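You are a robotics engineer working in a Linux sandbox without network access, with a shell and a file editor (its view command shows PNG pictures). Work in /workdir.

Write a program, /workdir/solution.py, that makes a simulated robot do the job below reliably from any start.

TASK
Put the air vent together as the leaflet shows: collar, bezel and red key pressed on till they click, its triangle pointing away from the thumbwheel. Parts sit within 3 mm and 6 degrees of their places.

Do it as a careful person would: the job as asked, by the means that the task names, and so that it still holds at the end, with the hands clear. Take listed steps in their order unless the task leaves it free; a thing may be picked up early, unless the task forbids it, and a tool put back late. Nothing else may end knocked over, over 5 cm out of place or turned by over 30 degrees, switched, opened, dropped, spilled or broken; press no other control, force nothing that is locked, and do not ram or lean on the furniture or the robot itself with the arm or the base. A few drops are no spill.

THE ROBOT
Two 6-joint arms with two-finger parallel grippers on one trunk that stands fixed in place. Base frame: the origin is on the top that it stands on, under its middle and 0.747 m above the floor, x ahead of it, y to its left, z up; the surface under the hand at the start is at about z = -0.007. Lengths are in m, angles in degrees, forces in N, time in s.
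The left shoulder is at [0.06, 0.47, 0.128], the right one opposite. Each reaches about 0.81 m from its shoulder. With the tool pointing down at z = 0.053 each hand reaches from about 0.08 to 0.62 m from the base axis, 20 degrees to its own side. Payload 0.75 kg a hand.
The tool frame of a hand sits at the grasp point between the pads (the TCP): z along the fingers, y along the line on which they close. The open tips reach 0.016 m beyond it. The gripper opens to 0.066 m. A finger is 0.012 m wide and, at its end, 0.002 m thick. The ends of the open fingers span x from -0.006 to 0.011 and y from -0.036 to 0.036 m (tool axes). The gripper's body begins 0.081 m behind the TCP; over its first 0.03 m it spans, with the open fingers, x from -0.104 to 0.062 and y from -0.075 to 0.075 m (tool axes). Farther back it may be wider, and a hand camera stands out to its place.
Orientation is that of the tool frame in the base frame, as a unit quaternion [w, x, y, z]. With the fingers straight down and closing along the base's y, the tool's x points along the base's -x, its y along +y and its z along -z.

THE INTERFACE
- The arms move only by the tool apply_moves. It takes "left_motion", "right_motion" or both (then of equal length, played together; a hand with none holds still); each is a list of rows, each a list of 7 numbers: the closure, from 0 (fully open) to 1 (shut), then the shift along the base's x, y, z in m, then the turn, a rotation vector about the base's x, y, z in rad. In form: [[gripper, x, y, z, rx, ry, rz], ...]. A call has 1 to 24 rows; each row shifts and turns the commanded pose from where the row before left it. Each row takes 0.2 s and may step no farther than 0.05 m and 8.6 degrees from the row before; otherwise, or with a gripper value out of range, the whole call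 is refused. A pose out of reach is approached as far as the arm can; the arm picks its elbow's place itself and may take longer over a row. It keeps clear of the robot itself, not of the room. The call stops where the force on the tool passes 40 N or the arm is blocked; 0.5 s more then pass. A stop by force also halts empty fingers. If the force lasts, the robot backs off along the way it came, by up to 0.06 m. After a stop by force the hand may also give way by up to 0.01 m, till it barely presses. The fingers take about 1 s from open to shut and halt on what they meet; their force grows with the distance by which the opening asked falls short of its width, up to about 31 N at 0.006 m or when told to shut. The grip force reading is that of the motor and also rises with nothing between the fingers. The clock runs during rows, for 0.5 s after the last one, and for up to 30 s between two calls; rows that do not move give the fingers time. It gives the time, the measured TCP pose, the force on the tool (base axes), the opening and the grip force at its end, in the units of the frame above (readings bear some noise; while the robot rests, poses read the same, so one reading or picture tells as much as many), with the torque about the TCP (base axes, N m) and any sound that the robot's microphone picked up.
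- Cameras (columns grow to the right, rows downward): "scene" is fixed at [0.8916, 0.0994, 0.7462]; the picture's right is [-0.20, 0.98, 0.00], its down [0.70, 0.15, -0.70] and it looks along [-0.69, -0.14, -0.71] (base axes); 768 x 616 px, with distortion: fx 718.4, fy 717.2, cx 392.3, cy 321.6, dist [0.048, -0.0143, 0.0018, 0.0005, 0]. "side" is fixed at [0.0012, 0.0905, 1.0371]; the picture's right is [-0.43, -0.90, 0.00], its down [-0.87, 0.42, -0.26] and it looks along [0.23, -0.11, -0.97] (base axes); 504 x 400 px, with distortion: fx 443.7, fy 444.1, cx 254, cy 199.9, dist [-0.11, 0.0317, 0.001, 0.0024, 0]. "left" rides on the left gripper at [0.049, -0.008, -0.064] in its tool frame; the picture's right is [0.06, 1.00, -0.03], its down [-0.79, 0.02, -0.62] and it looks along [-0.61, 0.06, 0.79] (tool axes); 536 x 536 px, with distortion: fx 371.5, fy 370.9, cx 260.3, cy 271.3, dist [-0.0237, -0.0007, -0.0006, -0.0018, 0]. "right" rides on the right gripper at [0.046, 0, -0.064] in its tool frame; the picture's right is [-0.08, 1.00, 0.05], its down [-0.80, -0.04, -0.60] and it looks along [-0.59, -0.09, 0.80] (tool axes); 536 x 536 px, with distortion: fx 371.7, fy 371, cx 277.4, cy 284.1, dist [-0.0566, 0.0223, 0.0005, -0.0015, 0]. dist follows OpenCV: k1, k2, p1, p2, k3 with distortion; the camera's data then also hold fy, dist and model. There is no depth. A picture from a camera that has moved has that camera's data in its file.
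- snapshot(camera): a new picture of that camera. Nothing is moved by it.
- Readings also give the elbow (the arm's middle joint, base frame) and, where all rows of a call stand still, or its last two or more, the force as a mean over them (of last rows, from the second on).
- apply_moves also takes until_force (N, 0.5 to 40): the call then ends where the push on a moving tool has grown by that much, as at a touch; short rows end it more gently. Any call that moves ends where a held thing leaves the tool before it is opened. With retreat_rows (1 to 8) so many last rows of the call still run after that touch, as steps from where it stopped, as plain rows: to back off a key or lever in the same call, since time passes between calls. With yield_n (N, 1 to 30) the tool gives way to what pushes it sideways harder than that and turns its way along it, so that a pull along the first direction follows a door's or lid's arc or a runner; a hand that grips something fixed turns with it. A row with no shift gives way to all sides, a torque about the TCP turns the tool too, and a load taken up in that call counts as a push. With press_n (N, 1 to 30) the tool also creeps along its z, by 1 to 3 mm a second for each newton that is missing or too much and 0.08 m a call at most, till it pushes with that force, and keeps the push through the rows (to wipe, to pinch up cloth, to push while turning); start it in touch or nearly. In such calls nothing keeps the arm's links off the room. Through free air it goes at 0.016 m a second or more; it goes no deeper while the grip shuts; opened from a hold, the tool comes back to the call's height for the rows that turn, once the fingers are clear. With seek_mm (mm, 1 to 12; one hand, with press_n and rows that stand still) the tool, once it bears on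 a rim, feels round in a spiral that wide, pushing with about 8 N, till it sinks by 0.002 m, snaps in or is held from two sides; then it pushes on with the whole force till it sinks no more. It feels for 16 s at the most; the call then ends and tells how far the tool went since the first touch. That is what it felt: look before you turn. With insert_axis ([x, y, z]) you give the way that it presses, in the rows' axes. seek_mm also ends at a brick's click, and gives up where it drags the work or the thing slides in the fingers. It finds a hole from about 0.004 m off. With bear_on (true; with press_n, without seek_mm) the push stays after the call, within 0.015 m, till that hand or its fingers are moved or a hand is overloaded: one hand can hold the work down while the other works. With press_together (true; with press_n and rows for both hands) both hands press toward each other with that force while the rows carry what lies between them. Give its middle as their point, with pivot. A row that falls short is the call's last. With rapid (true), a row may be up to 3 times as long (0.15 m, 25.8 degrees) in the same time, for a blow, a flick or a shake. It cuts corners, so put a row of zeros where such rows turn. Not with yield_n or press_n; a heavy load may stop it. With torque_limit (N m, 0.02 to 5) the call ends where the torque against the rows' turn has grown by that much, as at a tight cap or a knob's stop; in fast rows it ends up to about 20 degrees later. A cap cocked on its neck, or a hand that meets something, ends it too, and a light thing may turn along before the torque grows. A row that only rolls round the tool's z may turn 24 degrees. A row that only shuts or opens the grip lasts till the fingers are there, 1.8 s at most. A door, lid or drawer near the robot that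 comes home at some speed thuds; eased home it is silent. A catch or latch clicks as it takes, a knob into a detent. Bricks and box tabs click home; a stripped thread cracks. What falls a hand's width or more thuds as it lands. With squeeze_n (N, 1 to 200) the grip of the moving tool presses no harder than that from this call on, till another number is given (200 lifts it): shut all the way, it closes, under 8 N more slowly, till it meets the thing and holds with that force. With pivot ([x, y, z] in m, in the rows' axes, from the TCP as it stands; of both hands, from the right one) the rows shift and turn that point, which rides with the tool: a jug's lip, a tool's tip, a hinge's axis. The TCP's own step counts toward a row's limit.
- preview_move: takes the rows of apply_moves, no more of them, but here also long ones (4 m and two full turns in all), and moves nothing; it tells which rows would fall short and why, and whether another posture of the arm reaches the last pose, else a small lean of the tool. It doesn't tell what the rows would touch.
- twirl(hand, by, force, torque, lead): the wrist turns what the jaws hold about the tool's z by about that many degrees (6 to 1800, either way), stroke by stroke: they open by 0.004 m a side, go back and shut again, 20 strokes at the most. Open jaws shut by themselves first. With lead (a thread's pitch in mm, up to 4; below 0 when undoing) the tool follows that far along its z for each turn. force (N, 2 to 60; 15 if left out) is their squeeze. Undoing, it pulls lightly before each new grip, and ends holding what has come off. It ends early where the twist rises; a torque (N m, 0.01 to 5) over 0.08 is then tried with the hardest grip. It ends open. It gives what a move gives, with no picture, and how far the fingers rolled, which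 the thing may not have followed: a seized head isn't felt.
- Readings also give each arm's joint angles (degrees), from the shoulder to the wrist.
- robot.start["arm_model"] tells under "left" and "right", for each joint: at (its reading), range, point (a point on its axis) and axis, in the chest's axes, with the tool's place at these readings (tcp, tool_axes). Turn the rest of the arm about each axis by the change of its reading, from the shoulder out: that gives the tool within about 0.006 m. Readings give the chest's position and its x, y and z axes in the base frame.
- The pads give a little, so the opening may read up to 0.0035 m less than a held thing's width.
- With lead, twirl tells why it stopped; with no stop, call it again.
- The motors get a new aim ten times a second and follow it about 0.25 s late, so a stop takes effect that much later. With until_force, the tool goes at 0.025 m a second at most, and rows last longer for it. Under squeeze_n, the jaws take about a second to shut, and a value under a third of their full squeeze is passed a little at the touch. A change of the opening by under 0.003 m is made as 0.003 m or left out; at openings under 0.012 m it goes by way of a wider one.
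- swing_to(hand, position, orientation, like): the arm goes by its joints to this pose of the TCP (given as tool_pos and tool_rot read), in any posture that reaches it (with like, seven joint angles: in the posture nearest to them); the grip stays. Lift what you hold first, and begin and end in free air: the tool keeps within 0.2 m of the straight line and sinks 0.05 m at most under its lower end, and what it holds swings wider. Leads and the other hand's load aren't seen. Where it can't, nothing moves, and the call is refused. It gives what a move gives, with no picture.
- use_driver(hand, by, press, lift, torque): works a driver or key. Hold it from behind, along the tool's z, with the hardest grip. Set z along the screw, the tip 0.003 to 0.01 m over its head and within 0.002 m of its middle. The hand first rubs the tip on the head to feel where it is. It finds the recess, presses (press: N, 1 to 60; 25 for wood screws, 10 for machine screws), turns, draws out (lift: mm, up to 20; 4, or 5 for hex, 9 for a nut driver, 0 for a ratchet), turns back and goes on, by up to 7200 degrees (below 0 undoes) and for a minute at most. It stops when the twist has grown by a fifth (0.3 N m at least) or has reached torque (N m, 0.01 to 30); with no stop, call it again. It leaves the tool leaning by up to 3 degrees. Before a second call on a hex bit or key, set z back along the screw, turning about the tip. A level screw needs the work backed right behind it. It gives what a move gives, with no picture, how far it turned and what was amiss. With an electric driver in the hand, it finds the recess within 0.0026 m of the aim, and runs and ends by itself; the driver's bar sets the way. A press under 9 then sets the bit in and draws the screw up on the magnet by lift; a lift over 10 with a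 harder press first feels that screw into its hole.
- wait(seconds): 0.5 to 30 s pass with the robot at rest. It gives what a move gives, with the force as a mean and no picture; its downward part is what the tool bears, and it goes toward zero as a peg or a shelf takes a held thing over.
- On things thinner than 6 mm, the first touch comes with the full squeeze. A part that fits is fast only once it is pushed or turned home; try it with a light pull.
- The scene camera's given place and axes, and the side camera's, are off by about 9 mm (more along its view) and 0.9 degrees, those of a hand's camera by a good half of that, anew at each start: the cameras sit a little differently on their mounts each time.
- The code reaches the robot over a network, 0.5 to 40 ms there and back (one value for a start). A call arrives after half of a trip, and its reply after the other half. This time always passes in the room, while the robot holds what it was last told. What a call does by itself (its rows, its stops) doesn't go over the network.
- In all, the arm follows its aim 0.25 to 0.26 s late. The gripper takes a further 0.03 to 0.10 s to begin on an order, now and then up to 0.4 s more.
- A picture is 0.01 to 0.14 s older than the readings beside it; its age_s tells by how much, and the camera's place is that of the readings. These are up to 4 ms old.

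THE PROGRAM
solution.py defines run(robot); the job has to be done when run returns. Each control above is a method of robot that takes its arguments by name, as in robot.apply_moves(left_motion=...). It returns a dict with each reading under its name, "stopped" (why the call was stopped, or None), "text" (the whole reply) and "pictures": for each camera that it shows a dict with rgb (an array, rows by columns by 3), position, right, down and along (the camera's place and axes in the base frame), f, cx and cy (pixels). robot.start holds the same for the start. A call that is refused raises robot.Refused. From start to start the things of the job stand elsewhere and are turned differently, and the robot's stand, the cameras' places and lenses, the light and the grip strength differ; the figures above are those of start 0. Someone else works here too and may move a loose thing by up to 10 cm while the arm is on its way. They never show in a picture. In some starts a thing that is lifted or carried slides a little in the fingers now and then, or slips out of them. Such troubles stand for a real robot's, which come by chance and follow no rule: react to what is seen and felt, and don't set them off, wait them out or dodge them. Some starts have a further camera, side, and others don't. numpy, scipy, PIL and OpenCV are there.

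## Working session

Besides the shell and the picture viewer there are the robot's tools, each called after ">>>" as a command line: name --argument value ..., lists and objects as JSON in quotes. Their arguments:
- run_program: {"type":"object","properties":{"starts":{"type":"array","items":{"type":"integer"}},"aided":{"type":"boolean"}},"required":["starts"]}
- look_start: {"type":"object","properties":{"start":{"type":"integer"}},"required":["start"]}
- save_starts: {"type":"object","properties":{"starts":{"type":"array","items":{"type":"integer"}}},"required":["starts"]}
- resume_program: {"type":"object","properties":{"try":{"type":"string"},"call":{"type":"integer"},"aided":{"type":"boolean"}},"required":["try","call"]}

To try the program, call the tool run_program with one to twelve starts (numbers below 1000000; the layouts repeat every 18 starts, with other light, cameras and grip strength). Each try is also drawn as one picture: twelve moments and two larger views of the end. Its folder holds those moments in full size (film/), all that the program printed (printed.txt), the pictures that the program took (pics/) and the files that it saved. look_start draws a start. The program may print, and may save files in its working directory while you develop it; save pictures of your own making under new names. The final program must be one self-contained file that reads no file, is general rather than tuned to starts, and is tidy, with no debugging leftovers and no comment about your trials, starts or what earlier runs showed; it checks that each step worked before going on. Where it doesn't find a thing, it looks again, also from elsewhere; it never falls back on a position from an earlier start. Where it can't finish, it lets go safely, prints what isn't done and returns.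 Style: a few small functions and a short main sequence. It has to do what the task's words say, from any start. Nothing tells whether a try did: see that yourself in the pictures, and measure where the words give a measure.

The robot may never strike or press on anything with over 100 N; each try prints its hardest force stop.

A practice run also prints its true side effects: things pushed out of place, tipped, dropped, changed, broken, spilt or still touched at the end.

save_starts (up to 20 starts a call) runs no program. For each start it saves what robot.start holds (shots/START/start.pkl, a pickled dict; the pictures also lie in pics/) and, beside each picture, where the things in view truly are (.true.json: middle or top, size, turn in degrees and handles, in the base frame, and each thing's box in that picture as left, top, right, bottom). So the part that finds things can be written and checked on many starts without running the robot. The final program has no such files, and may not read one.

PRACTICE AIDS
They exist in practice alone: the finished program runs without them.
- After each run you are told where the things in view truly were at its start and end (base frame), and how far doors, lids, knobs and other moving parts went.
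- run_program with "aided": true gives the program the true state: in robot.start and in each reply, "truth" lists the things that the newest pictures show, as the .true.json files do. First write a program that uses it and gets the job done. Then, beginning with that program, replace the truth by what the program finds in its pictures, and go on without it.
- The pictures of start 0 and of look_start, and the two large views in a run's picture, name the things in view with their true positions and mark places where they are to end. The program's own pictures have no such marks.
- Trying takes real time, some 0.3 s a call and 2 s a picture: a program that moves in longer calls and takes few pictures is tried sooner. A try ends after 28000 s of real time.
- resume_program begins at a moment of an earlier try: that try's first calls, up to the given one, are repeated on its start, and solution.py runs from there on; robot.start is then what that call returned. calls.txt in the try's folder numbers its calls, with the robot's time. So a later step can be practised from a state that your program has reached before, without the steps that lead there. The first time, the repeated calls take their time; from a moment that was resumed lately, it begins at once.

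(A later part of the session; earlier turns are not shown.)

```bash
cd /workdir && cat src/d_kin* src/e_fingers* src/f_arm* src/g_bench*
```

```text
# ---------------------------------------------------------------- an arm's joints

DOWN = pose(pitch=180)


class Chain:
    """The six joints of an arm (rad), after the robot's own arm model."""

    def __init__(self, start, side):
        model = start["arm_model"][side]
        self.used = [i for i, axis in enumerate(model["axis"]) if any(axis)]
        chest = pose(1000 * np.array(start["chest position"]))
        self.axes = unit(np.array(model["axis"])[self.used])
        self.points = apply(chest, 1000 * np.array(model["point"])[self.used])
        self.rest, self.ranges = (np.radians(model[key])[self.used] for key in ("at", "range"))
        self.tool = chest @ pose(1000 * np.array(model["tcp"]))
        self.tool[:3, :3] = Rotation.from_matrix(np.transpose(model["tool_axes"])).as_matrix()
        T, J, (_, shoulder, elbow, _, wrist, _) = self.forward(np.zeros(6))
        self.lengths = norm(np.diff([shoulder, elbow, wrist, T[:3, 3]], axis=0), axis=1)
        self.crook, self.senses = np.arcsin(unit(elbow - shoulder)[0]), np.sign(J[3:].sum(0))

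    def forward(self, joints):
        """The tool's pose, how it moves with each joint, and where the joints are."""
        T, points, axes = np.eye(4), [], []
        turns = Rotation.from_rotvec(self.axes * (joints - self.rest)[:, None]).as_matrix()
        for point, axis, turn in zip(self.points, self.axes, turns):
            points.append(apply(T, point))
            axes.append(T[:3, :3] @ axis)
            T[:3, 3] += T[:3, :3] @ (point - turn @ point)
            T[:3, :3] = T[:3, :3] @ turn
        T, points, axes = T @ self.tool, np.array(points), np.array(axes)
        return T, np.c_[np.cross(axes, T[:3, 3] - points), axes].T, points

    def inverse(self, T):
        """The joints that put the tool at T with the elbow up. Out of reach, the elbow comes out stretched."""
        upper, fore, hand = self.lengths
        x, y, z = T[:3, 3] - hand * T[:3, 2] - self.points[1]
        waist, slope, span = np.arctan2(y, x), np.arctan2(np.hypot(x, y), z), norm([x, y, z])
        a, b = (np.arccos(min((m * m + span * span - n * n) / (2 * m * span), 1))
                for m, n in ((upper, fore), (fore, upper)))
        wrist = Rotation.from_euler("ZY", [waist, slope + b]).inv() * Rotation.from_matrix(T[:3, :3])
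        return np.r_[waist, slope - a - self.crook, a + b + self.crook, wrist.as_euler("ZYZ")] * self.senses

# ---------------------------------------------------------------- the robot's own shape

TIP = pose((3.3, 0, 16))  # between the fingertips, in the tool's frame
GRIPPER = (box((-35, 40), 75, (-111, -81), "black") + box((-104, 62), 25, (-135, -78), "black")
           + box(35, 35, (-220, -111), "black") + box((40, 62), 12, (-78, -56), "black"))
ROBOT = (drum(23, 46, 8, "black").at(pose((0, 0, 22), pitch=90)) + box(28, 36, (45, 100), "black")
         + box((-60, 20), 22, (100, 600), "black")
         + union((box((-142, 162), 102, (-10, 10), "black") + box((-110, 122), 62, (0, 150), "black"))
                 .at(pose((0, y, 0))) for y in (-470, 470)))


def finger(side, width, back):
    """The corners of a finger's section, this far behind its tip, in the tool's frame."""
    tip = np.array([(x, y, 16) for x in (-1.7, 8.3) for y in (0, 1.5)])
    root = np.array([(x, y, -24) for x in (-16, 16) for y in (3.9, 19.4)])
    return (tip + (root - tip) * back / 40 + [0, width / 2, 0]) * [1, side, 1]


def hide_fingers(view, tool, width):
    for side in (-1, 1):
        corners = apply(inv(view.pose) @ tool, np.r_[finger(side, width, 0), finger(side, width, 80)])
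        if corners[:4, 2].min() > 30:
            hull = cv2.convexHull(np.int32(view.project(corners)))
            cv2.fillConvexPoly(view.mask, hull, 0)
            cv2.polylines(view.mask, [hull], True, 0, 7)


def fit_mount(view, mount, width):
    """The camera's pose in the tool's frame, from the outline of the dark fingers."""
    T, prior = view.pose @ inv(mount), inv(doubt(2, 0.1))
    for search in (10, 8, 5, 3, 2, 1.5, 1.5):
        points, normals = [], []
        for side in (-1, 1):
            corners = np.r_[finger(side, width, 0), finger(side, width, 30)]
            pixels = motion(view, T, corners)[0]
            hull = cv2.convexHull(np.float32(pixels), returnPoints=False)[:, 0]
            for a, b in zip(hull, np.roll(hull, -1)):
                n = int(norm(pixels[b] - pixels[a]) / 2) * (min(a, b) < 4)
                points += list(np.linspace(corners[a], corners[b], n))
                normals += [unit(pixels[b] - pixels[a])[::-1] * [1, -1]] * n
        (pixels, J), normals = motion(view, T, np.array(points)), np.array(normals)
        miss, clear = nearest_edges(view, pixels, normals, np.tile([1.0, 0], (len(points), 1)), search)
        J = (J * normals[..., None]).sum(1)
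        weighted = J.T * clear / (1 + (miss / search) ** 2) ** 2 / 3
        T = moved(T, np.linalg.solve(weighted @ J + prior, weighted @ miss + prior @ gap(T, view.pose @ inv(mount))))
    return Fit(inv(T) @ view.pose, np.mean((np.abs(miss) < 1.5) & (clear > 0.3)), len(points))


# ---------------------------------------------------------------- moving an arm

TOUCH = 12  # N; the joints' friction alone stays under this
STIFFNESS = 1000 * np.array([43, 265, 227, 10, 37, 10])  # of the joints, in N mm per rad


class Trouble(Exception):
    """A step did not work."""


def latch_sounds(reply):
    return re.findall("snap|click|pop", str(reply.get("heard")))


class Arm:
    """One arm. Its pose is the tool's true one, as far as the offsets of the joints' readings are known.

    A joint hangs off its aim by its sag, which is learnt as it moves, and follows the aim only after some play.
    """

    def __init__(self, robot, side, sounds):
        self.robot, self.side, self.sounds, self.chain = robot, side, sounds, Chain(robot.start, side)
        self.offsets, self.drift, self.closure = np.zeros(6), np.zeros(6), 0.0
        self.play = np.radians([0.15, 0.7, 0.43, 0.15, 0.2, 0.15])
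        self.mount = inv(self.take_in(robot.start)) @ View(robot.start["pictures"][side]).pose
        self.aim = self.joints + self.sag(self.joints)

    @property
    def pose(self):
        return self.chain.forward(self.joints + self.offsets)[0]

    def sag(self, joints):
        reach = norm((self.chain.forward(joints)[2][4] - self.chain.points[1])[:2])
        return np.radians([0, -0.0028 * (reach - 250), -0.45, 0, -0.1, 0]) + self.drift

    def take_in(self, reply):
        T = pose(1000 * np.array(reply[self.side + "_tool_pos"]))
        T[:3, :3] = Rotation.from_quat(np.roll(reply[self.side + "_tool_rot"], -1)).as_matrix()
        self.joints, self.width = self.chain.inverse(T), 1000 * reply[self.side + "_gripper_width"]
        self.force = np.array(reply[self.side + "_force"])
        return T

    def aims(self, path):
        return [joints - self.offsets + self.sag(joints) for joints in path]

    def steps(self, aims):
        poses = [self.chain.forward(aim)[0] for aim in [self.aim] + aims]
        return [gap(a, b) / [1000, 1000, 1000, 1, 1, 1] for a, b in zip(poses, poses[1:])]

    def may_follow(self, path):
        rows = [[0.5, *step] for step in self.steps(self.aims(path))]
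        return "short" not in self.robot.preview_move(**{self.side + "_motion": rows})["text"]

    def send(self, aims):
        rows = []
        for step in self.steps(aims):
            n = int(max(norm(step[:3]) / 0.035, norm(step[3:]) / 0.14)) + 1
            rows += [[self.closure, *step / n]] * n
        self.aim = aims[-1]
        for first in range(0, len(rows), 24):
            reply = self.robot.apply_moves(**{self.side + "_motion": rows[first:first + 24]})
            self.take_in(reply)
            self.sounds += latch_sounds(reply)
            if reply["stopped"] or "out of reach" in reply["text"]:
                self.aim = self.joints.copy()
                raise Trouble(f"the {self.side} arm did not get there ({reply['stopped'] or 'out of reach'})")

    def follow(self, path):
        """Goes through a list of true joint angles."""
        self.drift *= 0.5
        aims = self.aims(path)
        aims[-1] += self.play * np.clip((path[-1] - path[-2]) / 0.01, -1, 1)
        self.send(aims[1:] + aims[-1:])

    def nudge(self, target, push=None):
        """One short move toward a pose. The smallest corrections are left to the wrist, which sticks least.

        With a push (force and torque), the hand also bears on what it touches, and lets that guide it.
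        """
        T, J, _ = self.chain.forward(self.joints + self.offsets)
        step, guided = self.chain.inverse(target) - self.chain.inverse(T), push is not None
        load, free = J.T @ push / STIFFNESS if guided else 0, np.abs(step) > np.radians([0.1, 0.15, 0.15, -1, -1, 0.2])
        J[3:] *= 40
        step[free], step[~free] = np.linalg.lstsq(J[:, free], J @ step, rcond=None)[0], 0
        way, goal = np.sign(step) * (np.abs(step) > np.radians(0.07)), self.joints + step
        self.send([goal + self.sag(goal) + way * self.play + load])
        gain = np.array([0, 0.4, 0.4, 0, 0, 0]) if guided else 0.4
        self.drift = np.clip(self.drift + gain * (goal - self.joints), -0.025, 0.025)

    def glide(self, target, within=0.6, push=None):
        """Goes straight to a pose nearby in short steps. It ends early where it comes down on something."""
        start, step, heard = self.pose, gap(self.pose, target), len(self.sounds)
        shares = np.linspace(0, 1, int(max(norm(step[:3]) / 6, norm(step[3:]) / 0.1)) + 2)[1:]
        for share in [*shares, *[1] * (5 if push is None else 2)]:
            self.nudge(self.level_with(moved(start, share * step)), push)
            if self.force[2] > TOUCH:
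                self.drift[1:3] = 0
            if (norm(gap(self.pose, self.level_with(target)) * [1, 1, 0.6, 30, 30, 50]) < within
                    or step[2] < 2 and (self.force[2] > TOUCH or self.sounds[heard:])):
                break

    def level_with(self, T):
        """The pose at the hand's own height, if that is near enough: the heavy joints would only hunt about it."""
        above = self.pose[2, 3] - T[2, 3]
        return raised(T, above) if -2.2 < above < 1 else T

    def rise(self, by):
        self.glide(raised(self.pose, by), 4, np.zeros(6))

    def relax(self):
        """Stops pushing on whatever the hand has met."""
        self.drift[:] = 0
        self.send([self.joints + self.sag(self.joints)])

    def open_to(self, width):
        self.closure = float(np.clip(1 - width / 66, 0, 1))
        self.send([self.aim] * 2)


# ---------------------------------------------------------------- what is known about the bench

class Spot:
    """A pose on a thing, in a hand or, with no base, in the room."""

    def __init__(self, place, base=None):
        self.place, self.base = place, base

    @property
    def pose(self):
        return self.base.pose @ self.place if self.base else self.place

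    @property
    def upright(self):
        return self.pose[2, 2] > 0.75

    def put(self, T, base=None):
        self.place, self.base = inv(base.pose) @ T if base else T, base


class Thing(Spot):
    """A shape at a spot. A part remembers its slot in its stand, and the moves that were begun with it."""

    def __init__(self, kind, scale, place=np.eye(4), base=None):
        super().__init__(stretched(place, scale), base)
        self.kind, self.shape, self.tried = kind, SHAPES[kind].scaled(scale), []
        self.slot = base and Spot(self.place, base)


class Bench:
    """The arms and the things, with the size of the parts and the height of the table at this start."""

    def __init__(self, robot):
        self.robot, self.sounds = robot, []
        self.arms = [Arm(robot, side, self.sounds) for side in ("left", "right")]
        self.scale, self.table, self.things, self.housing, self.cameras = 1.0, 0.0, [], None, {}

    @property
    def latches(self):
        """How many more latches were heard to take during this step than to come undone."""
        return len(self.sounds) - 2 * self.sounds.count("pop")

    @property
    def clicked(self):
        return any(sound != "pop" for sound in self.sounds)

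    def other(self, arm):
        return self.arms[arm is self.arms[0]]

    def loose(self, kind):
        return next(t for t in self.things if t.kind == kind and t.base is not self.housing)

    def loaded(self, thing):
        """The shape of a thing with all that it bears."""
        load = [t.shape.at(t.place) for t in self.things if t.base is thing]
        return union([thing.shape] + load) if load else thing.shape

    def around(self, thing, T):
        """The shape of everything else that is near a thing when it stands at T."""
        return union(t.shape.at(t.pose) for t in self.things if thing not in (t, t.base) and apart(t.pose, T)[0] < 250)

    def room(self, thing, T):
        """How far each edge point of a thing at T would be from all other things."""
        return (self.around(thing, T) + ROBOT).distance(apply(T, thing.shape.edges()[0][::3]))

    def picture(self, camera):
        reply = self.robot.snapshot(camera=camera)
        self.sounds += latch_sounds(reply)
        view = View(reply["pictures"][camera])
        view.camera, view.pose = camera, self.cameras.get(camera, view.pose)
        for arm in self.arms:
            hide_fingers(view, arm.pose, arm.width)
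        return view

    def look(self, arm):
        self.cameras[arm.side] = arm.pose @ arm.mount
        return self.picture(arm.side)

    def aligned(self, views):
        """Those pictures that show the vent, with their cameras' poses corrected on it."""
        vent, good = self.housing, []
        for view in views:
            spread = doubt(2.5, 0.5) if view.camera in self.cameras else doubt(18, 0.9)
            found = fit([view], self.loaded(vent), vent.pose, spread, self.around(vent, vent.pose))
            if found.score > 0.5:
                view.pose = self.cameras[view.camera] = vent.pose @ inv(found.pose) @ view.pose
                good.append(view)
        return good

    def update(self, thing, views, spread, least=0.55):
        """Refits a thing near where it is thought to be, and tells whether it is there."""
        found = fit(views, self.loaded(thing), thing.pose, spread, self.around(thing, thing.pose))
        if found.score > least:
            thing.put(found.pose, thing.base)
        return found.score > least

    def obstacles(self, *ignored):
        return (union(t.shape.at(t.pose) for t in self.things if t not in ignored and t.base not in self.arms)
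                + ROBOT + box(900, 900, (-50, self.table), "table"))

    def route(self, arm, target):
        """The joints that lift the hand, swing it over clear of everything, and lower it to the target."""
        blocks = self.obstacles() + GRIPPER.at(self.other(arm).pose)
        points = np.vstack([GRIPPER.edges()[0][::6], TIP[:3, 3]]
                           + [apply(t.place, t.shape.edges()[0][::8]) for t in self.things if t.base is arm])
        rise, fall = (climb(arm, T, self.table + 180) for T in (arm.pose, target))
        tucked = [np.r_[ends[-1][0], np.radians([-10, 105, 0, 85]), ends[-1][5]] for ends in (rise, fall)]
        ways = [spaced([rise[-1], *via, fall[-1]]) for via in ([], [np.mean(tucked, axis=0)], tucked)]
        rooms = [min(25, *(blocks.distance(apply(arm.chain.forward(q)[0], points)).min() for q in way)) for way in ways]
        return rise + ways[np.argmax(rooms)][1:-1] + fall[::-1]

    def travel(self, arm, target):
        arm.follow(self.route(arm, target))

    def allows(self, arm, T):
        """Whether the robot lets the hand come so near to its own body, and a little nearer."""
        if ROBOT.distance(apply(T, GRIPPER.edges()[0][::6])).min() > 70:
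            return True
        nearby = [arm.chain.inverse(pose((x, y, -4)) @ T) for x in (-3, 3) for y in (-3, 3)]
        path = self.route(arm, T)
        return arm.may_follow(path[::len(path) // 19 + 1] + nearby)

    def park(self, arm):
        if apart(arm.pose, perch(arm, 26, 220))[0] > 30:
            self.travel(arm, perch(arm, 26, 220))


def reaches(arm, T, bend=27):
    """Whether the arm can put the tool there with its elbow bent by this much and room left in every joint."""
    joints = arm.chain.inverse(T)
    return (bend < np.degrees(joints[2]) < 160 and np.degrees(joints[4]) > 15
            and np.all((joints > arm.chain.ranges[:, 0] + 0.08) & (joints < arm.chain.ranges[:, 1] - 0.08)))


def climb(arm, T, height):
    """The joints on the way straight up from a pose, to this height or as far as the arm gets."""
    poses = [raised(T, by) for by in np.arange(0, max(height - T[2, 3], 1), 20)]
    return [arm.chain.inverse(P) for P in poses[:1] + list(itertools.takewhile(lambda P: reaches(arm, P), poses[1:]))]


def spaced(path):
    legs = [np.linspace(a, b, int(np.abs(b - a).max() / 0.13) + 2) for a, b in zip(path, path[1:])]
    return path[:1] + [joints for leg in legs for joints in leg[1:]]


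def perch(arm, turn, out, height=280, pitch=15):
    """A pose high over the table, turned this far inward about the arm's shoulder."""
    return pose((*arm.chain.points[1][:2], 0), turn * arm.chain.senses[0]) @ pose((out, 0, height), 0, pitch) @ DOWN


def vantage(arm, spot, distance, yaw=0, pitch=0, lean=0):
    """A pose from which the hand's camera sees a spot; the angles count from the arm's own line to it."""
    bearing = np.degrees(np.arctan2(*(spot - arm.chain.points[1])[1::-1]))
    return (pose(spot, bearing, -lean) @ pose(yaw=yaw, pitch=pitch) @ DOWN
            @ pose(distance * np.array([0.45, 0, -0.89]) - arm.mount[:3, 3]))


def first_free(bench, arm, poses):
    """The first of these poses that the arm reaches, well clear of everything, or None."""
    blocks, points = bench.obstacles(), np.vstack([GRIPPER.edges()[0][::6], finger(1, 66, 0), finger(-1, 66, 0)])
    return next((T for T in poses if reaches(arm, T, 40) and blocks.distance(apply(T, points)).min() > 35), None)
```

```bash
cd /workdir && cat src/h_find* src/i_work*
```

```text
# ---------------------------------------------------------------- finding the things, and calibrating

OVERVIEWS = ((92, 250), (70, 260), (48, 250), (26, 220))
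CLOSER_VIEWS = ((80, 130, 230, 30), (35, 130, 230, 30), (84, 350, 190, 15), (98, 300, 190, 15), (62, 420, 220, 12),
                (44, 400, 220, 12), (22, 380, 260, 12), (112, 220))
# The ways in which things lie on the table, the usual one first, and the heights at which a dropped part may lie.
LIES = {
    "housing": [pose((0, 0, 8))],
    "vane": [pose((0, 0, 2), roll=90)], "slat": [pose((0, 0, 2), roll=90)], "tabbed slat": [pose((0, 0, 3), roll=94)],
    "thumbwheel": [pose((0, 0, 17)), pose((0, 0, 14.4), pitch=56)],
    "key": [pose(), pose((0, 0, 13), pitch=180)]
    + [pose((0, 0, 10.5 if by % 180 else 12), pitch=90) @ pose(yaw=by) for by in (0, 90, 180, 270)],
}
LEDGES = (0, 10, 32, 52, 80)


def survey(bench, perches):
    """Pictures of the table from both hands."""
    views = []
    for arm in bench.arms:
        bench.park(bench.other(arm))
        arm.closure = 0.0
        for numbers in perches:
            bench.travel(arm, perch(arm, *numbers))
            views.append((arm, arm.joints, bench.look(arm)))
    return views


def posed(shots):
    for arm, joints, view in shots:
        view.pose = arm.chain.forward(joints + arm.offsets)[0] @ arm.mount
    return [view for _, _, view in shots]


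def fixed_views(bench):
    """Pictures from the room's cameras, whose poses are corrected on the housing once that is known."""
    for arm in bench.arms:
        bench.park(arm)
    views = [bench.picture(name) for name in ("scene", "side") if name in bench.robot.start["pictures"]]
    return bench.aligned(views) if bench.housing else views


def search(views, shape, height, spread, yaws):
    """The poses at which one or other of these pictures seems to show a shape."""
    hints = sorted((hint for view in views for hint in sweep(view, shape, height, yaws)[:2]), key=lambda h: -h[0])
    for _, view, rough in hints[:7]:
        rough = fit([view], shape, rough, spread, count=1).pose
        for T in [rough @ pose(yaw=by) for by in range(0, 360 if np.ptp(yaws) > 180 else 1, 30)]:
            found = polish([view], shape, T, T, spread)
            if found.score > 0.68:
                yield found.pose


def support(views, shape, T, others):
    """How well the pictures together bear out that a shape stands at T."""
    checks = [polish([view], shape, T, T, doubt(2, 0.5), others) for view in views]
    return sum(f.count * max(f.score - 0.55, 0) for f in checks)


def calibrate(bench, housing):
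    """Looks at the housing from all round, to learn the joints' offsets, the cameras' mounts and the parts' size."""
    mounts, sightings = [arm.mount for arm in bench.arms], []
    given = np.r_[np.zeros(24), housing[:2, 3], 0, yaw_of(housing), 1]
    loose = np.r_[np.tile([.02, .01, .01, .05, .03, .05, 5, 5, 5, .006, .006, .006], 2), 30, 30, 8, 3, .05]

    def misses(x):
        seen = [gap(bench.arms[k].chain.forward(joints + x[12 * k:][:6])[0] @ moved(mounts[k], x[12 * k + 6:][:6])
                    @ stretched(sight, x[28]), pose(x[24:27], x[27])) for k, joints, sight in sightings]
        return np.r_[np.ravel(np.array(seen) * [2, 2, 2, 300, 300, 300]), (x - given) / loose]

    def adopt(x):
        x = least_squares(misses, x, x_scale=loose, loss="soft_l1", ftol=1e-4).x
        for k, arm in enumerate(bench.arms):
            arm.offsets, arm.mount = x[12 * k:][:6], moved(mounts[k], x[12 * k + 6:][:6])
        return x

    x = given.copy()
    for k, arm in enumerate(bench.arms):
        bench.park(bench.other(arm))
        views = []
        for angles in ((0, -12), (0, 15), (-70, 25), (-140, 35), (-90, -10), (90, -10), (140, 35), (70, 25)):
            T = first_free(bench, arm, (vantage(arm, x[24:27] + [0, 0, 18], distance, *angles, lean)
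                                        for distance in (225, 280) for lean in range(0, 45, 5)))
            if T is None:
                continue
            bench.travel(arm, T)
            view, spread = bench.look(arm), doubt(15, 3) if len(views) < 4 else doubt(6, 1.5)
            found = fit([view], SHAPES["housing"].scaled(x[28]), pose(x[24:27], x[27]), spread)
            if found.score > 0.68:
                views.append(view)
                sightings.append((k, arm.joints, stretched(inv(view.pose) @ found.pose, 1 / x[28])))
                x = adopt(x)
        if len(views) < 4:
            raise Trouble("the housing was not seen well enough to calibrate on")
        for view in views:
            view.mask[:] = 1
        found = max((fit_mount(view, arm.mount, arm.width) for view in views), key=lambda f: f.score)
        if found.score > 0.7:
            given[12 * k + 6:][:3], loose[12 * k + 6:][:3] = gap(mounts[k], found.pose)[:3], 0.1
            x = adopt(x)
    bench.scale, bench.table = x[28], x[26] - 8 * x[28]
    bench.housing = Thing("housing", bench.scale)
    bench.housing.put(pose(x[24:27], x[27]))
    bench.things.append(bench.housing)


def candidates(bench, thing, views, height):
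    """Poses at which a thing may lie this high over the table, each with a weight that favours its usual lie."""
    yaws = range(-130, -45, 6) if thing.kind == "leaflet" else range(0, 360, 9)
    tilt = 5 if height else 0.5
    spread = doubt((6, 6, 1.5 + tilt), (tilt, tilt, 4)) if bench.housing else doubt(15, 3)
    for n, lie in enumerate(stretched(lie, bench.scale) for lie in LIES.get(thing.kind, [pose()])):
        for T in search(views, bench.loaded(thing).at(lie), bench.table + height * bench.scale, spread, yaws):
            if thing.kind not in BLADES or bench.room(thing, T @ lie).min() > 2:  # any wall's edge looks like a blade
                yield T @ lie, 1 if n else 2


def locate(bench, thing, views=None):
    """Looks for a thing in the given pictures and, while in doubt, in more from elsewhere. Tells if it was found."""
    shape, seen, found = bench.loaded(thing), [], []
    most, enough = 0, 200 if thing.kind in BLADES else 55
    for look in (lambda: views or posed(survey(bench, OVERVIEWS)), lambda: posed(survey(bench, CLOSER_VIEWS)),
                 lambda: fixed_views(bench)):
        new = look()
        seen += new
        for height in LEDGES if thing.tried and thing.kind not in BLADES else LEDGES[:1]:
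            found += candidates(bench, thing, new, height)
            for T, weight in found:
                weight *= support(seen, shape, T, bench.around(thing, T))
                if weight > most:
                    most = weight
                    thing.put(T)
            if most > 2 * enough:
                return True
    return most > enough


def likeliest_tabs(views, poses):
    """Sorts the slats' poses by how much the brightness changes along their middles, as a tab makes it do."""
    points = np.array([(x, y, z) for y in (-3, 0, 3) for z in (9, 12, 15) for x in range(-24, 25, 3)])
    changes = np.zeros(len(poses))
    for view in views:
        pixels = np.vstack([view.project(apply(inv(view.pose) @ T, points)) for T in poses])
        if view.usable(pixels).all():
            brightness = np.log(read(view.red_blue, pixels[None]).sum(2) + 30).reshape(len(poses), 9, -1)
            changes += np.abs(np.diff(brightness)).sum((1, 2))
    return [poses[i] for i in np.argsort(-changes)]


def take_stock(bench):
    """Finds the housing, calibrates on it, and finds everything else."""
    shots, housing = survey(bench, OVERVIEWS), Thing("housing", 1)
    if not locate(bench, housing, posed(shots)):
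        raise Trouble("the housing was not found")
    calibrate(bench, housing.pose)
    views = posed(shots)
    for kind in ("leaflet", "vane stand", "slat stand", "collar", "bezel", "key", "thumbwheel"):
        thing = Thing(kind, 1 if kind == "leaflet" else bench.scale, pose((0, 0, -500)))
        bench.things += [thing] + [Thing(kind.split()[0], bench.scale, pose((0, y, 28 - PIN_DEPTH)), thing)
                                   for y in {"vane stand": VANE_RACK, "slat stand": SLAT_RACK}.get(kind, ())]
        if not locate(bench, thing, views):
            raise Trouble(f"the {kind} was not found")
    slats = [t for t in bench.things if t.kind == "slat"]
    for slat, T in zip(slats, likeliest_tabs(views, [t.pose for t in slats])):
        slat.place = slat.slot.place = inv(slat.base.pose) @ T
    slats[0].kind, slats[0].shape = "tabbed slat", SHAPES["tabbed slat"].scaled(bench.scale)
    fixed_views(bench)


# ---------------------------------------------------------------- planning a move

# Where the fingertips may go on a part, closing along that pose's y, and the part's width there.
GRIPS = {
    "vane": [(pose((0, 0, -4)), 3.2)],
    "slat": [(pose((x, 0, 0)), 4) for x in (-28, 28)],
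    "tabbed slat": [(pose((0, 0, 6)), 8)],
    "collar": [(pose((8, y, 20)), 5) for y in (-38.5, 38.5)],
    "thumbwheel": [(pose((0, 0, 8.5), 90), 12)],
    "bezel": [(pose((18, y, 5.5)), 7.8) for y in (39.9, -39.9)],
    "key": [(pose((0, 0, 4)), 21), (pose((0, 0, 4), 90), 24)],
}
BY_THE_EDGES = pose((0, -3, -3.3), roll=-90), 28
# How a part goes in: shifts and angles (yaw, pitch, roll) counted from its seat and, once it is guided, a sideways
# push in N. The fits are closer than the arms are steady, so one end or corner goes in first and is laid against its
# wall, which then guides the rest.
HOOK = [((2.5, 4, 20), (0, 2.7, -6), None), ((2.5, 4, 8.5), (0, 2.7, -6), None),
        ((-0.5, -0.2, 8.8), (0, 2.7, -6), (-1.5, -1.5)), ((-0.6, -0.2, 6), (0, 1.35, -6), (-2.5, -2)),
        ((-0.8, -0.2, 4), (0, 0, -6), (-2, -2.5))]
DIP = [((2, 0, 32), (0, -8, 0), None), ((2, 0, 15), (0, -8, 0), None), ((-2.5, 0, 14), (0, -8, 0), (-1.5, 0)),
       ((-1, 0, 8), (0, 0, 0), (-1.5, 0)), ((-0.5, 0, 0.3), (0, 0, 0), (0, 0)), ((1, 0, 0.5), (0, 0, 0), (1.2, 0))]
GATES = {
    "vane": [((0, 0, 26), (20, 0, 0), None), ((0, 0, 11), (20, 0, 0), None), ((0.5, 0, 10), (0, 0, 0), (0.3, 0)),
             ((1, 0, 0.3), (0, 0, 0), (0.3, 0))],
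    "collar": HOOK + [((-0.8, -0.5, 2), (0, 0, -3), (-1, -2.5)), ((-0.8, -0.8, 0.5), (0, 0, 0), (-0.5, -1)),
                      ((0, 0, 0), (0, 0, 0), (0, 0))],
    "slat": DIP,
    "tabbed slat": DIP,
    "thumbwheel": [((0, 0, 25), (0, 0, 0), None), ((-0.5, 0, 14), (0, 14, 0), None), ((-0.5, 0, 7), (0, 14, 0), (0, 0)),
                   ((1.5, 0, 6), (0, 14, 0), (1.2, 0)), ((1, 0, 0.5), (0, 0, 0), (0.8, 0))],
    "bezel": HOOK + [((0.8, -0.2, 4), (0, 0, -6), (2, -1)), ((0.8, -0.5, 2), (0, 0, -3), (1.5, -2.5)),
                     ((0.8, -0.8, 0.5), (0, 0, 0), (1, -1)), ((0, 0, 0), (0, 0, 0), (0, 0))],
    "key": [((2, 2, 14), (0, 12, -12), None), ((2, 2, 3.3), (0, 12, -12), None),
            ((-0.5, -0.5, 2.8), (0, 12, -12), (-1.2, -1)), ((-0.5, -0.5, 0.5), (0, 0, 0), (-1.2, -1)),
            ((0, 0, 0.3), (0, 0, 0), (0, 0))],
}
# The tool's pose is given in the part's frame, after a turn that swaps the part's ends or swings it on its pins.
Move = collections.namedtuple("Move", "cost arm tool width turn spot")


def gates(bench, part, spot, side):
    """The part's poses and pushes on its way into a spot, with one side or the other going first."""
    if not (spot.base and spot.upright):
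        return [(raised(spot.pose, 16), None), (raised(spot.pose, 8), None), (spot.pose, np.zeros(3))]
    return [(spot.pose @ pose(np.multiply(shift, [1, side, 1]) * bench.scale, *np.multiply(angles, [side, 1, side])),
             push and spot.pose[:3, :2] @ np.multiply(push, [1, side])) for shift, angles, push in GATES[part.kind]]


def strain(arm, T, width, blocks):
    """How awkward it is to have the hand there; infinite where it can't be done."""
    if not reaches(arm, T):
        return np.inf
    fingers = np.vstack([finger(side, width + 2, back) for side in (-1, 1) for back in (0, 5, 10, 18, 28, 40, 55)])
    near, far = (blocks.distance(apply(T, points)).min() for points in (fingers, GRIPPER.edges()[0][::6]))
    _, _, elbow, _, _, wrist = np.degrees(arm.chain.inverse(T))
    faults = [(4 - near) / 3, 6 * (near < 0.2), (30 - far) / 8, (55 - elbow) / 10, (elbow - 142) / 4,
              (abs(wrist) - 140) / 15]
    return np.maximum(faults, 0).sum() if far > 6 else np.inf


def best_move(bench, part, start, spot, grips=None):
    """The easiest way for one hand to take a part from a pose to a spot. Grips that were tried count as harder."""
    blocks, best = bench.obstacles(part), Move(np.inf, *[None] * 5)
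    way = [T for side in (1, -1) for T, push in gates(bench, part, spot, side) if push is None] + [spot.pose]
    swaps = (0,) if part.kind in ONE_WAY else (0, 180)
    swings = (0, 15, -15, 30, -30) if part.kind in BLADES and not grips else (0,)
    for swing, pitch, arm, (grip, width), flip, swap in itertools.product(
            swings, (0, 12, -12, 24, -24, 36, -36, 48, -48), bench.arms, grips or GRIPS[part.kind], (0, 180), swaps):
        tool = stretched(grip, bench.scale) @ pose((0, 0, abs(pitch) / 24), flip, pitch) @ DOWN @ inv(TIP)
        turn, cost = pose(yaw=swap, roll=swing), abs(swing) / 12 + abs(pitch) / 20 + (pitch < 0) * 0.2
        cost += 3 * (abs(pitch) > 40) + sum(m.arm is arm and np.allclose(m.tool, tool) for m in part.tried)
        for poses in (way + [raised(way[0], 20)], [start @ turn, raised(start @ turn, 35)]):
            if cost < best.cost:
                cost += max(strain(arm, T @ tool, width * bench.scale, blocks) for T in poses)
        if cost < best.cost and all(bench.allows(arm, T @ tool) for T in (start @ turn, spot.pose)):
            best = Move(cost, arm, tool, width * bench.scale, turn, spot)
    return best


def bare_spots(bench, part):
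    """Spots between the arms where a new picture shows nothing but the table."""
    blocks, reach = bench.obstacles(part), norm(part.shape.edges()[0][:, :2], axis=1).max() + 16
    middles = np.array(list(itertools.product(range(75, 450, 25), range(-120, 121, 30), [bench.table])))
    disc = np.array([(x, y, 0) for x in range(-8, 9) for y in range(-8, 9) if np.hypot(x, y) <= 8]) * reach / 8
    plain = np.zeros(len(middles), bool)
    for view in fixed_views(bench):
        pixels = view.project(apply(inv(view.pose), middles[:, None] + disc))
        colours = np.log(read(view.red_blue, pixels) + 15) @ TO_FEATURES
        even = (np.ptp(colours, axis=1) < (0.5, 0.15)).all(1)
        plain |= even & (np.abs(colours - np.median(colours, (0, 1))) < (0.55, 0.18)).all((1, 2))
    lie = stretched(LIES.get(part.kind, [pose()])[0], bench.scale)
    return [Spot(pose(middle, yaw) @ lie) for middle in middles[plain] for yaw in (0, 90)
            if blocks.distance(middle + disc + [0, 0, 5]).min() > 4]


def free_slots(bench, part):
    """The empty slots of the vent that would take this vane or slat for a while."""
    slots = [Spot(stretched(seat, bench.scale), bench.housing) for kind, seat in STEPS if kind in part.kind]
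    return [slot for slot in slots if all(apart(slot.pose, t.pose)[0] > 8 for t in bench.things)]


def next_move(bench, part, seat):
    """The move that takes a part to its seat or, where that is too far, to a spot where the other hand takes over."""
    best = best_move(bench, part, part.pose, seat)
    if best.cost > 4.5:
        for spot in (free_slots if part.kind in BLADES else bare_spots)(bench, part):
            first = best_move(bench, part, part.pose, spot)
            cost = first.cost + 2 + (first.cost + 2 < best.cost and best_move(bench, part, spot.pose, seat).cost)
            best = first._replace(cost=cost) if cost < best.cost else best
    return best


def rolling_moves(bench, part):
    """Moves that set a fallen wheel or key down where it is, turned as far toward upright as a hand can lean."""
    points, up = apply(part.pose, part.shape.edges()[0]), part.pose[:3, 2]
    for axis in [unit(np.cross(up, [0, 0, 1]))] if up[2] > -0.9 else [*part.pose[:3, :2].T, *-part.pose[:3, :2].T]:
        turn = np.r_[0, 0, 0, axis * min(np.arccos(up[2].clip(-1)), np.radians(75))]
        middle = pose((points.min(0) + points.max(0)) / 2, np.degrees(np.arctan2(-axis[0], axis[1])))
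        grip = stretched(inv(part.pose) @ moved(middle, -turn / 2) @ pose((0, 0, -2)), 1 / bench.scale)
        for yaw in range(0, 360, 60):
            roll = middle @ pose(yaw=yaw) @ inv(middle) @ moved(middle, turn) @ inv(middle)
            spot = Spot(raised(roll @ part.pose, points[:, 2].min() - apply(roll, points)[:, 2].min()))
            yield best_move(bench, part, part.pose, spot, [(grip, np.ptp(points @ axis) / bench.scale)])


def hanging_moves(bench, part):
    """Moves that lay a fallen vane or slat flat into its slot in the stand, where it swings upright."""
    for yaw in (0, 180):
        spot = Spot(part.slot.place @ pose(yaw=yaw, roll=90), part.slot.base)
        yield best_move(bench, part, part.pose, spot, [BY_THE_EDGES])
```

```bash
cd /workdir && cat src/j_handle* src/k_main*
```

```text
# ---------------------------------------------------------------- handling a part

# Half the length and half the width of what a part rests on.
BEARINGS = {"vane": (38, 0), "slat": (70, 0), "tabbed slat": (70, 0), "thumbwheel": (14, 0), "collar": (90, 41),
            "bezel": (90, 41), "key": (12, 10)}
# Where the parts that click on are pressed. A frame only rocks unless both its ends are pressed.
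PRESS_POINTS = {"collar": [(-84, 0, 36), (84, 0, 36)], "bezel": [(-84, 0, 14), (84, 0, 14)], "key": [(0, 0, 13)]}


def misfit(part, spot):
    """How far the part's worst end or corner is from its rest. It has play sideways, and can hardly be too low."""
    points = np.array([(x, y, 0) for x in (-1, 1) for y in (-1, 1)]) * [*BEARINGS[part.kind], 0]
    off = apply(part.pose, points) - apply(spot.pose, points)
    return max(off[:, 2].max(), (np.abs(off) * [0.7, 0.7, 0.5]).max())


def holds(move):
    return max(move.width / 2 - 0.6, move.width - 5) < move.arm.width < move.width + 3.2


def sight(bench, arm, part, shift, least):
    """Refits a part on the table, or the stand that bears it, in a picture from this hand, if it is there."""
    spread = doubt((shift, shift, 1.5), (0.4, 0.4, shift * 0.6))
    return part.base is bench.housing or bench.update(part.base or part, [bench.look(arm)], spread, least)


def approach(bench, part, move):
    """Brings the hand over a part, looking first between wide open fingers and then from close by."""
    arm, tool = move.arm, move.turn @ move.tool
    bench.park(bench.other(arm))
    T = first_free(bench, arm, (raised(part.pose @ tool, by) for by in (100, 120, 80, 60)))
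    if T is not None:
        arm.closure = 0.0
        bench.travel(arm, T)
        if not sight(bench, arm, part, 10, 0.55):
            return False
    arm.closure = 1 - (move.width + (7 if part.base is bench.housing else 11)) / 66
    bench.travel(arm, raised(part.pose @ tool, 35))
    return sight(bench, arm, part, *((3, 0.4) if T is None else (1.5, 0.3)))


def pass_on_tab(bench, rack):
    """Takes the next likeliest slat for the tabbed one."""
    slats = [t for t in bench.things if t.base is rack]
    for slat, T in zip(slats, np.roll([t.slot.place for t in slats], -1, axis=0)):
        slat.place = slat.slot.place = T


def pick(bench, part, move):
    """Grips a part and lifts it. Gives the spot where it was."""
    arm = move.arm
    if not arm:
        raise Trouble(f"neither hand can get at the {part.kind}")
    part.tried.append(move)
    if not approach(bench, part, move):
        raise Trouble(f"the {part.kind} is not where it was")
    part.place = part.place @ move.turn
    arm.glide(raised(part.pose @ move.tool, 18), 1.5)
    arm.glide(part.pose @ move.tool)
    origin, slide = Spot(part.place, part.base), to_step(inv(arm.pose) @ part.pose @ move.tool)
    arm.open_to(0)
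    if not holds(move):
        if part.kind == "tabbed slat" and part.base is part.slot.base and 1 < arm.width < 5:
            pass_on_tab(bench, part.base)
        raise Trouble(f"the fingers did not close on the {part.kind}")
    part.put(arm.pose @ from_step(slide * [1, 0, 1, 0, 1, 0]) @ inv(move.tool), arm)
    arm.rise(24)
    return origin


def observe(bench, arm, part):
    """Brings a free hand to where it sees a part from the side. From the arm's own line only the vanes show that."""
    yaws = (0,) if part.kind == "vane" else (24, 16, 8, 0)
    T = first_free(bench, arm, (vantage(arm, part.pose[:3, 3] - [0, 0, 12], 310, -yaw * arm.chain.senses[0], pitch)
                                for pitch in (-28, -20, -12) for yaw in yaws))
    if T is not None and apart(arm.pose, T)[0] > 30:
        arm.closure = 0.0
        bench.travel(arm, T)


def watch(bench, part, move):
    """Refits the part in the hand, since it may have slid."""
    arm = move.arm
    views = [bench.look(arm)] + bench.aligned([bench.look(bench.other(arm)), bench.picture("scene")])
    spread = doubt((1.5, 0.6, 2.5), (3, 6, 0.8), arm.pose, gap(arm.pose @ TIP, part.pose)[:3])
    if not (holds(move) and bench.update(part, views, spread, 0.25)):
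        raise Trouble(f"the {part.kind} is not in the hand")


def place(bench, part, move, spot, side):
    """Tries to bring the part in the hand into a spot, and tells whether it went in."""
    arm, entry = move.arm, gates(bench, part, spot, side)[0][0]
    try:
        bench.travel(arm, raised(entry, 12) @ inv(part.place))
        if spot.base is bench.housing:
            observe(bench, bench.other(arm), part)
        elif spot.base:
            sight(bench, arm, spot, 4, 0.45)
        watch(bench, part, move)
        for n, (T, force) in enumerate(gates(bench, part, spot, side)):
            if not bench.clicked:
                push = None if force is None else np.r_[force, np.cross(gap(arm.pose, part.pose)[:3], force)]
                arm.glide(T @ inv(part.place), 0.8 if n == 1 else 1.3, push)
        arm.relax()
        watch(bench, part, move)
    except Trouble:
        if not holds(move):
            raise
        arm.relax()
        return bench.clicked
    return bench.clicked or misfit(part, spot) < 4


def carry(bench, part, move):
    """Takes a part to its spot, or back to where it was if it won't go in. Gives the spot where it was let go of."""
    arm, spot, origin = move.arm, move.spot, pick(bench, part, move)
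    near = np.sign(move.tool[1, 3]) if part.kind == "bezel" else 1  # its far side would give way in the shallow grip
    for side in (near, near, -near, near):
        if place(bench, part, move, spot, side):
            break
        arm.rise(20)
    else:
        spot = origin
        place(bench, part, move, spot, 1)
    part.put(spot.pose, spot.base)
    arm.open_to(arm.width + 8)
    arm.rise(20)
    return spot


def vent_views(bench):
    return bench.aligned([bench.look(arm) for arm in bench.arms] + [bench.picture("scene")])


def inspect(bench, part, spot):
    """Makes sure that a part which has been let go of on the vent has stayed in its spot."""
    if not bench.update(part, vent_views(bench), doubt((1.5, 1.5, 2.5), 2), 0.35) or misfit(part, spot) > 2.6:
        raise Trouble(f"the {part.kind} does not sit right")
    part.put(spot.pose, spot.base)


def tipped(bench, slat):
    views, poses = vent_views(bench), [slat.pose @ pose(roll=by) for by in (0, 45, -45, 80, -80)]
    fits = [polish(views, slat.shape, T, T, doubt(1, (4, 1, 1), T), bench.around(slat, T)) for T in poses]
    return np.argmax([f.score for f in fits]) > 0


def pinch(bench, T, move):
    """Closes the fingers beside the tab of a slat that belongs at T, which stands it upright."""
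    arm, tool = move.arm, T @ pose((28, 0, -9)) @ move.tool
    bench.park(bench.other(arm))
    arm.closure = 1 - 24 * bench.scale / 66
    bench.travel(arm, raised(tool, 35))
    for height in (18, 0):
        arm.glide(raised(tool, height), 1.5)
    for width in (5, 12):
        arm.open_to(width)
    arm.rise(24)


def straighten(bench, slat, tries=2):
    """Rights the tabbed slat if it has been knocked (the others swing back by themselves). Tells if it is upright."""
    if not tipped(bench, slat):
        return True
    if tries:
        pinch(bench, slat.pose, slat.tried[-1])
        observe(bench, bench.other(slat.tried[-1].arm), slat)
    return tries > 0 and straighten(bench, slat, tries - 1)


def pressing_pose(bench, arm, point, lean):
    """The shut fingertips on a point of the vent, with the hand leaning away from the other one."""
    yaw = yaw_of(bench.housing.pose) + 180 * (apply(inv(bench.housing.pose), arm.chain.points[1])[0] < 0)
    return pose(point, yaw, lean) @ DOWN @ inv(TIP)


def press(bench, part):
    """Presses on a part, a little harder each time, till a latch is heard."""
    points = sorted(apply(part.pose, np.array(PRESS_POINTS[part.kind]) * bench.scale), key=lambda p: -p[1])
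    arms = bench.arms if points[1:] else [min(bench.arms, key=lambda arm: norm(arm.chain.points[1] - points[0]))]
    heard = len(bench.sounds)
    for arm in bench.arms:
        bench.park(arm)
    for arm, point in zip(arms, points):
        arm.closure, T = 1.0, pressing_pose(bench, arm, point, 15 if points[1:] else 0)
        bench.travel(arm, raised(T, 22))
        for height in (10, 3):
            arm.glide(raised(T, height), 1.2)
    rests = [(arm, arm.joints + arm.sag(arm.joints)) for arm in arms]
    for force, (arm, rest) in itertools.product(range(4, 34, 4), rests):
        if not bench.sounds[heard:] and norm(arm.force) < 31:
            arm.send([rest - arm.chain.forward(rest)[1][2] * force / STIFFNESS] * 3)
    for arm, rest in rests:
        arm.send([rest] * 2)
    for arm in arms:
        arm.rise(12)


def latch(bench, part):
    """Presses a part on, if it is one that clicks, and then whatever was heard to come undone meanwhile."""
    stack = [t for t in bench.things if t.kind in PRESS_POINTS and t.base is bench.housing]
    if part in stack and not bench.clicked:
        press(bench, part)
    for top in stack[1:] or stack:
        if "pop" in bench.sounds and bench.latches < (part in stack):
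            press(bench, top)
    if bench.latches < (part in stack):
        raise Trouble("a latch has come undone" if "pop" in bench.sounds else f"the {part.kind} did not click")


# ---------------------------------------------------------------- when a step fails

def free_hands(bench):
    """Opens the fingers a little and lifts both hands clear."""
    for arm in bench.arms:
        for part in [t for t in bench.things if t.base is arm]:
            part.put(part.pose)
        arm.relax()
        arm.open_to(arm.width + 9)
        arm.rise(20)
    for arm in bench.arms:
        bench.park(arm)


def lies_on_vent(bench, part):
    """Looks for a part round about the spot on the vent where it was going, if it got that far."""
    spot = part.tried[-1].spot
    if spot.base is not bench.housing or norm(gap(part.pose, bench.housing.pose)[:2]) > 100:
        return False
    if part.base is not bench.housing:
        part.put(raised(spot.pose, 4), bench.housing)
    for arm in bench.arms:
        observe(bench, arm, part)
    for spread in (doubt(2, 3), doubt(4, 6)):
        found = fit(vent_views(bench), part.shape, part.pose, spread, bench.around(part, part.pose))
        if found.score > 0.5 and np.mean(bench.room(part, found.pose) == 0) < 0.12:
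            part.put(found.pose, bench.housing)
            return True
    return False


def find_again(bench, part):
    """Looks for a part on the vent and all over the table. A vane or slat on neither may have stayed in its stand."""
    rack = part.slot and part.slot.base
    if not (rack and part.base is rack) and (part.tried and lies_on_vent(bench, part) or locate(bench, part)):
        return
    if rack:
        before = rack.pose
        part.put(part.slot.pose, rack)
        if locate(bench, rack):
            rack.put(rack.pose @ pose(yaw=180 * (apart(before, rack.pose)[1] > 90)))
            return
    raise Trouble(f"the {part.kind} was not found")


def stand_up(bench, part):
    moves = (hanging_moves if part.kind in BLADES else rolling_moves)(bench, part)
    carry(bench, part, min(moves, key=lambda move: move.cost))
    if part.kind == "tabbed slat" and part.base:
        pinch(bench, part.slot.pose @ part.tried[0].turn, part.tried[0])


# ---------------------------------------------------------------- the job

def advance(bench, part, seat):
    """Moves a part once, and tells whether it is then home."""
    if not bench.clicked:
        spot = carry(bench, part, next_move(bench, part, seat))
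        if spot.base is bench.housing and not bench.clicked:
            inspect(bench, part, spot)
        if spot is not seat:
            return False
    part.put(seat.pose, seat.base)
    latch(bench, part)
    return True


def install(bench, part, seat):
    bench.sounds.clear()
    for _ in range(8):
        lost = not part.upright
        try:
            if lost:
                stand_up(bench, part)
            elif advance(bench, part, seat):
                return
        except Trouble as trouble:
            print(f"{trouble}; looking again")
            free_hands(bench)
            lost = not bench.clicked
        if lost:
            find_again(bench, part)
    raise Trouble(f"the {part.kind} would not go in")


def unjam(bench, slat):
    """Takes the slats that jam the tabbed one back to their stand. Gives the steps that have to be done again."""
    covered = any(t.kind == "bezel" and t.base is bench.housing for t in bench.things)
    beside = [t for t in bench.things if t.kind == "slat" and apart(t.pose, slat.pose)[0] < 25]
    if covered or not beside or max(len(t.tried) for t in beside) > 5:
        print("The tabbed slat may still be leaning.")
        return []
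    steps = [("slat", Spot(t.place, t.base)) for t in beside]
    for neighbour in beside:
        install(bench, neighbour, neighbour.slot)
    pinch(bench, slat.pose, slat.tried[-1])
    straighten(bench, slat)
    return steps


def seats(bench):
    """The leaflet's steps, with the vanes' seats that are farthest from their stand taken first."""
    steps = [(kind, Spot(stretched(seat, bench.scale), bench.housing)) for kind, seat in STEPS]
    return sorted(steps[:5], key=lambda step: -apart(step[1].pose, bench.loose("vane stand").pose)[0]) + steps[5:]


def run(robot):
    bench, steps = Bench(robot), STEPS
    try:
        take_stock(bench)
        steps, tabbed = seats(bench), bench.loose("tabbed slat")
        while steps:
            kind, seat = steps[0]
            install(bench, bench.loose(kind), seat)
            steps.pop(0)
            if tabbed.base is bench.housing and not straighten(bench, tabbed):
                steps = unjam(bench, tabbed) + steps
    except (Trouble, robot.Refused) as trouble:
        print(f"Stopped: {trouble}. Not done: {', '.join(kind for kind, _ in steps)}.")
    free_hands(bench)
```

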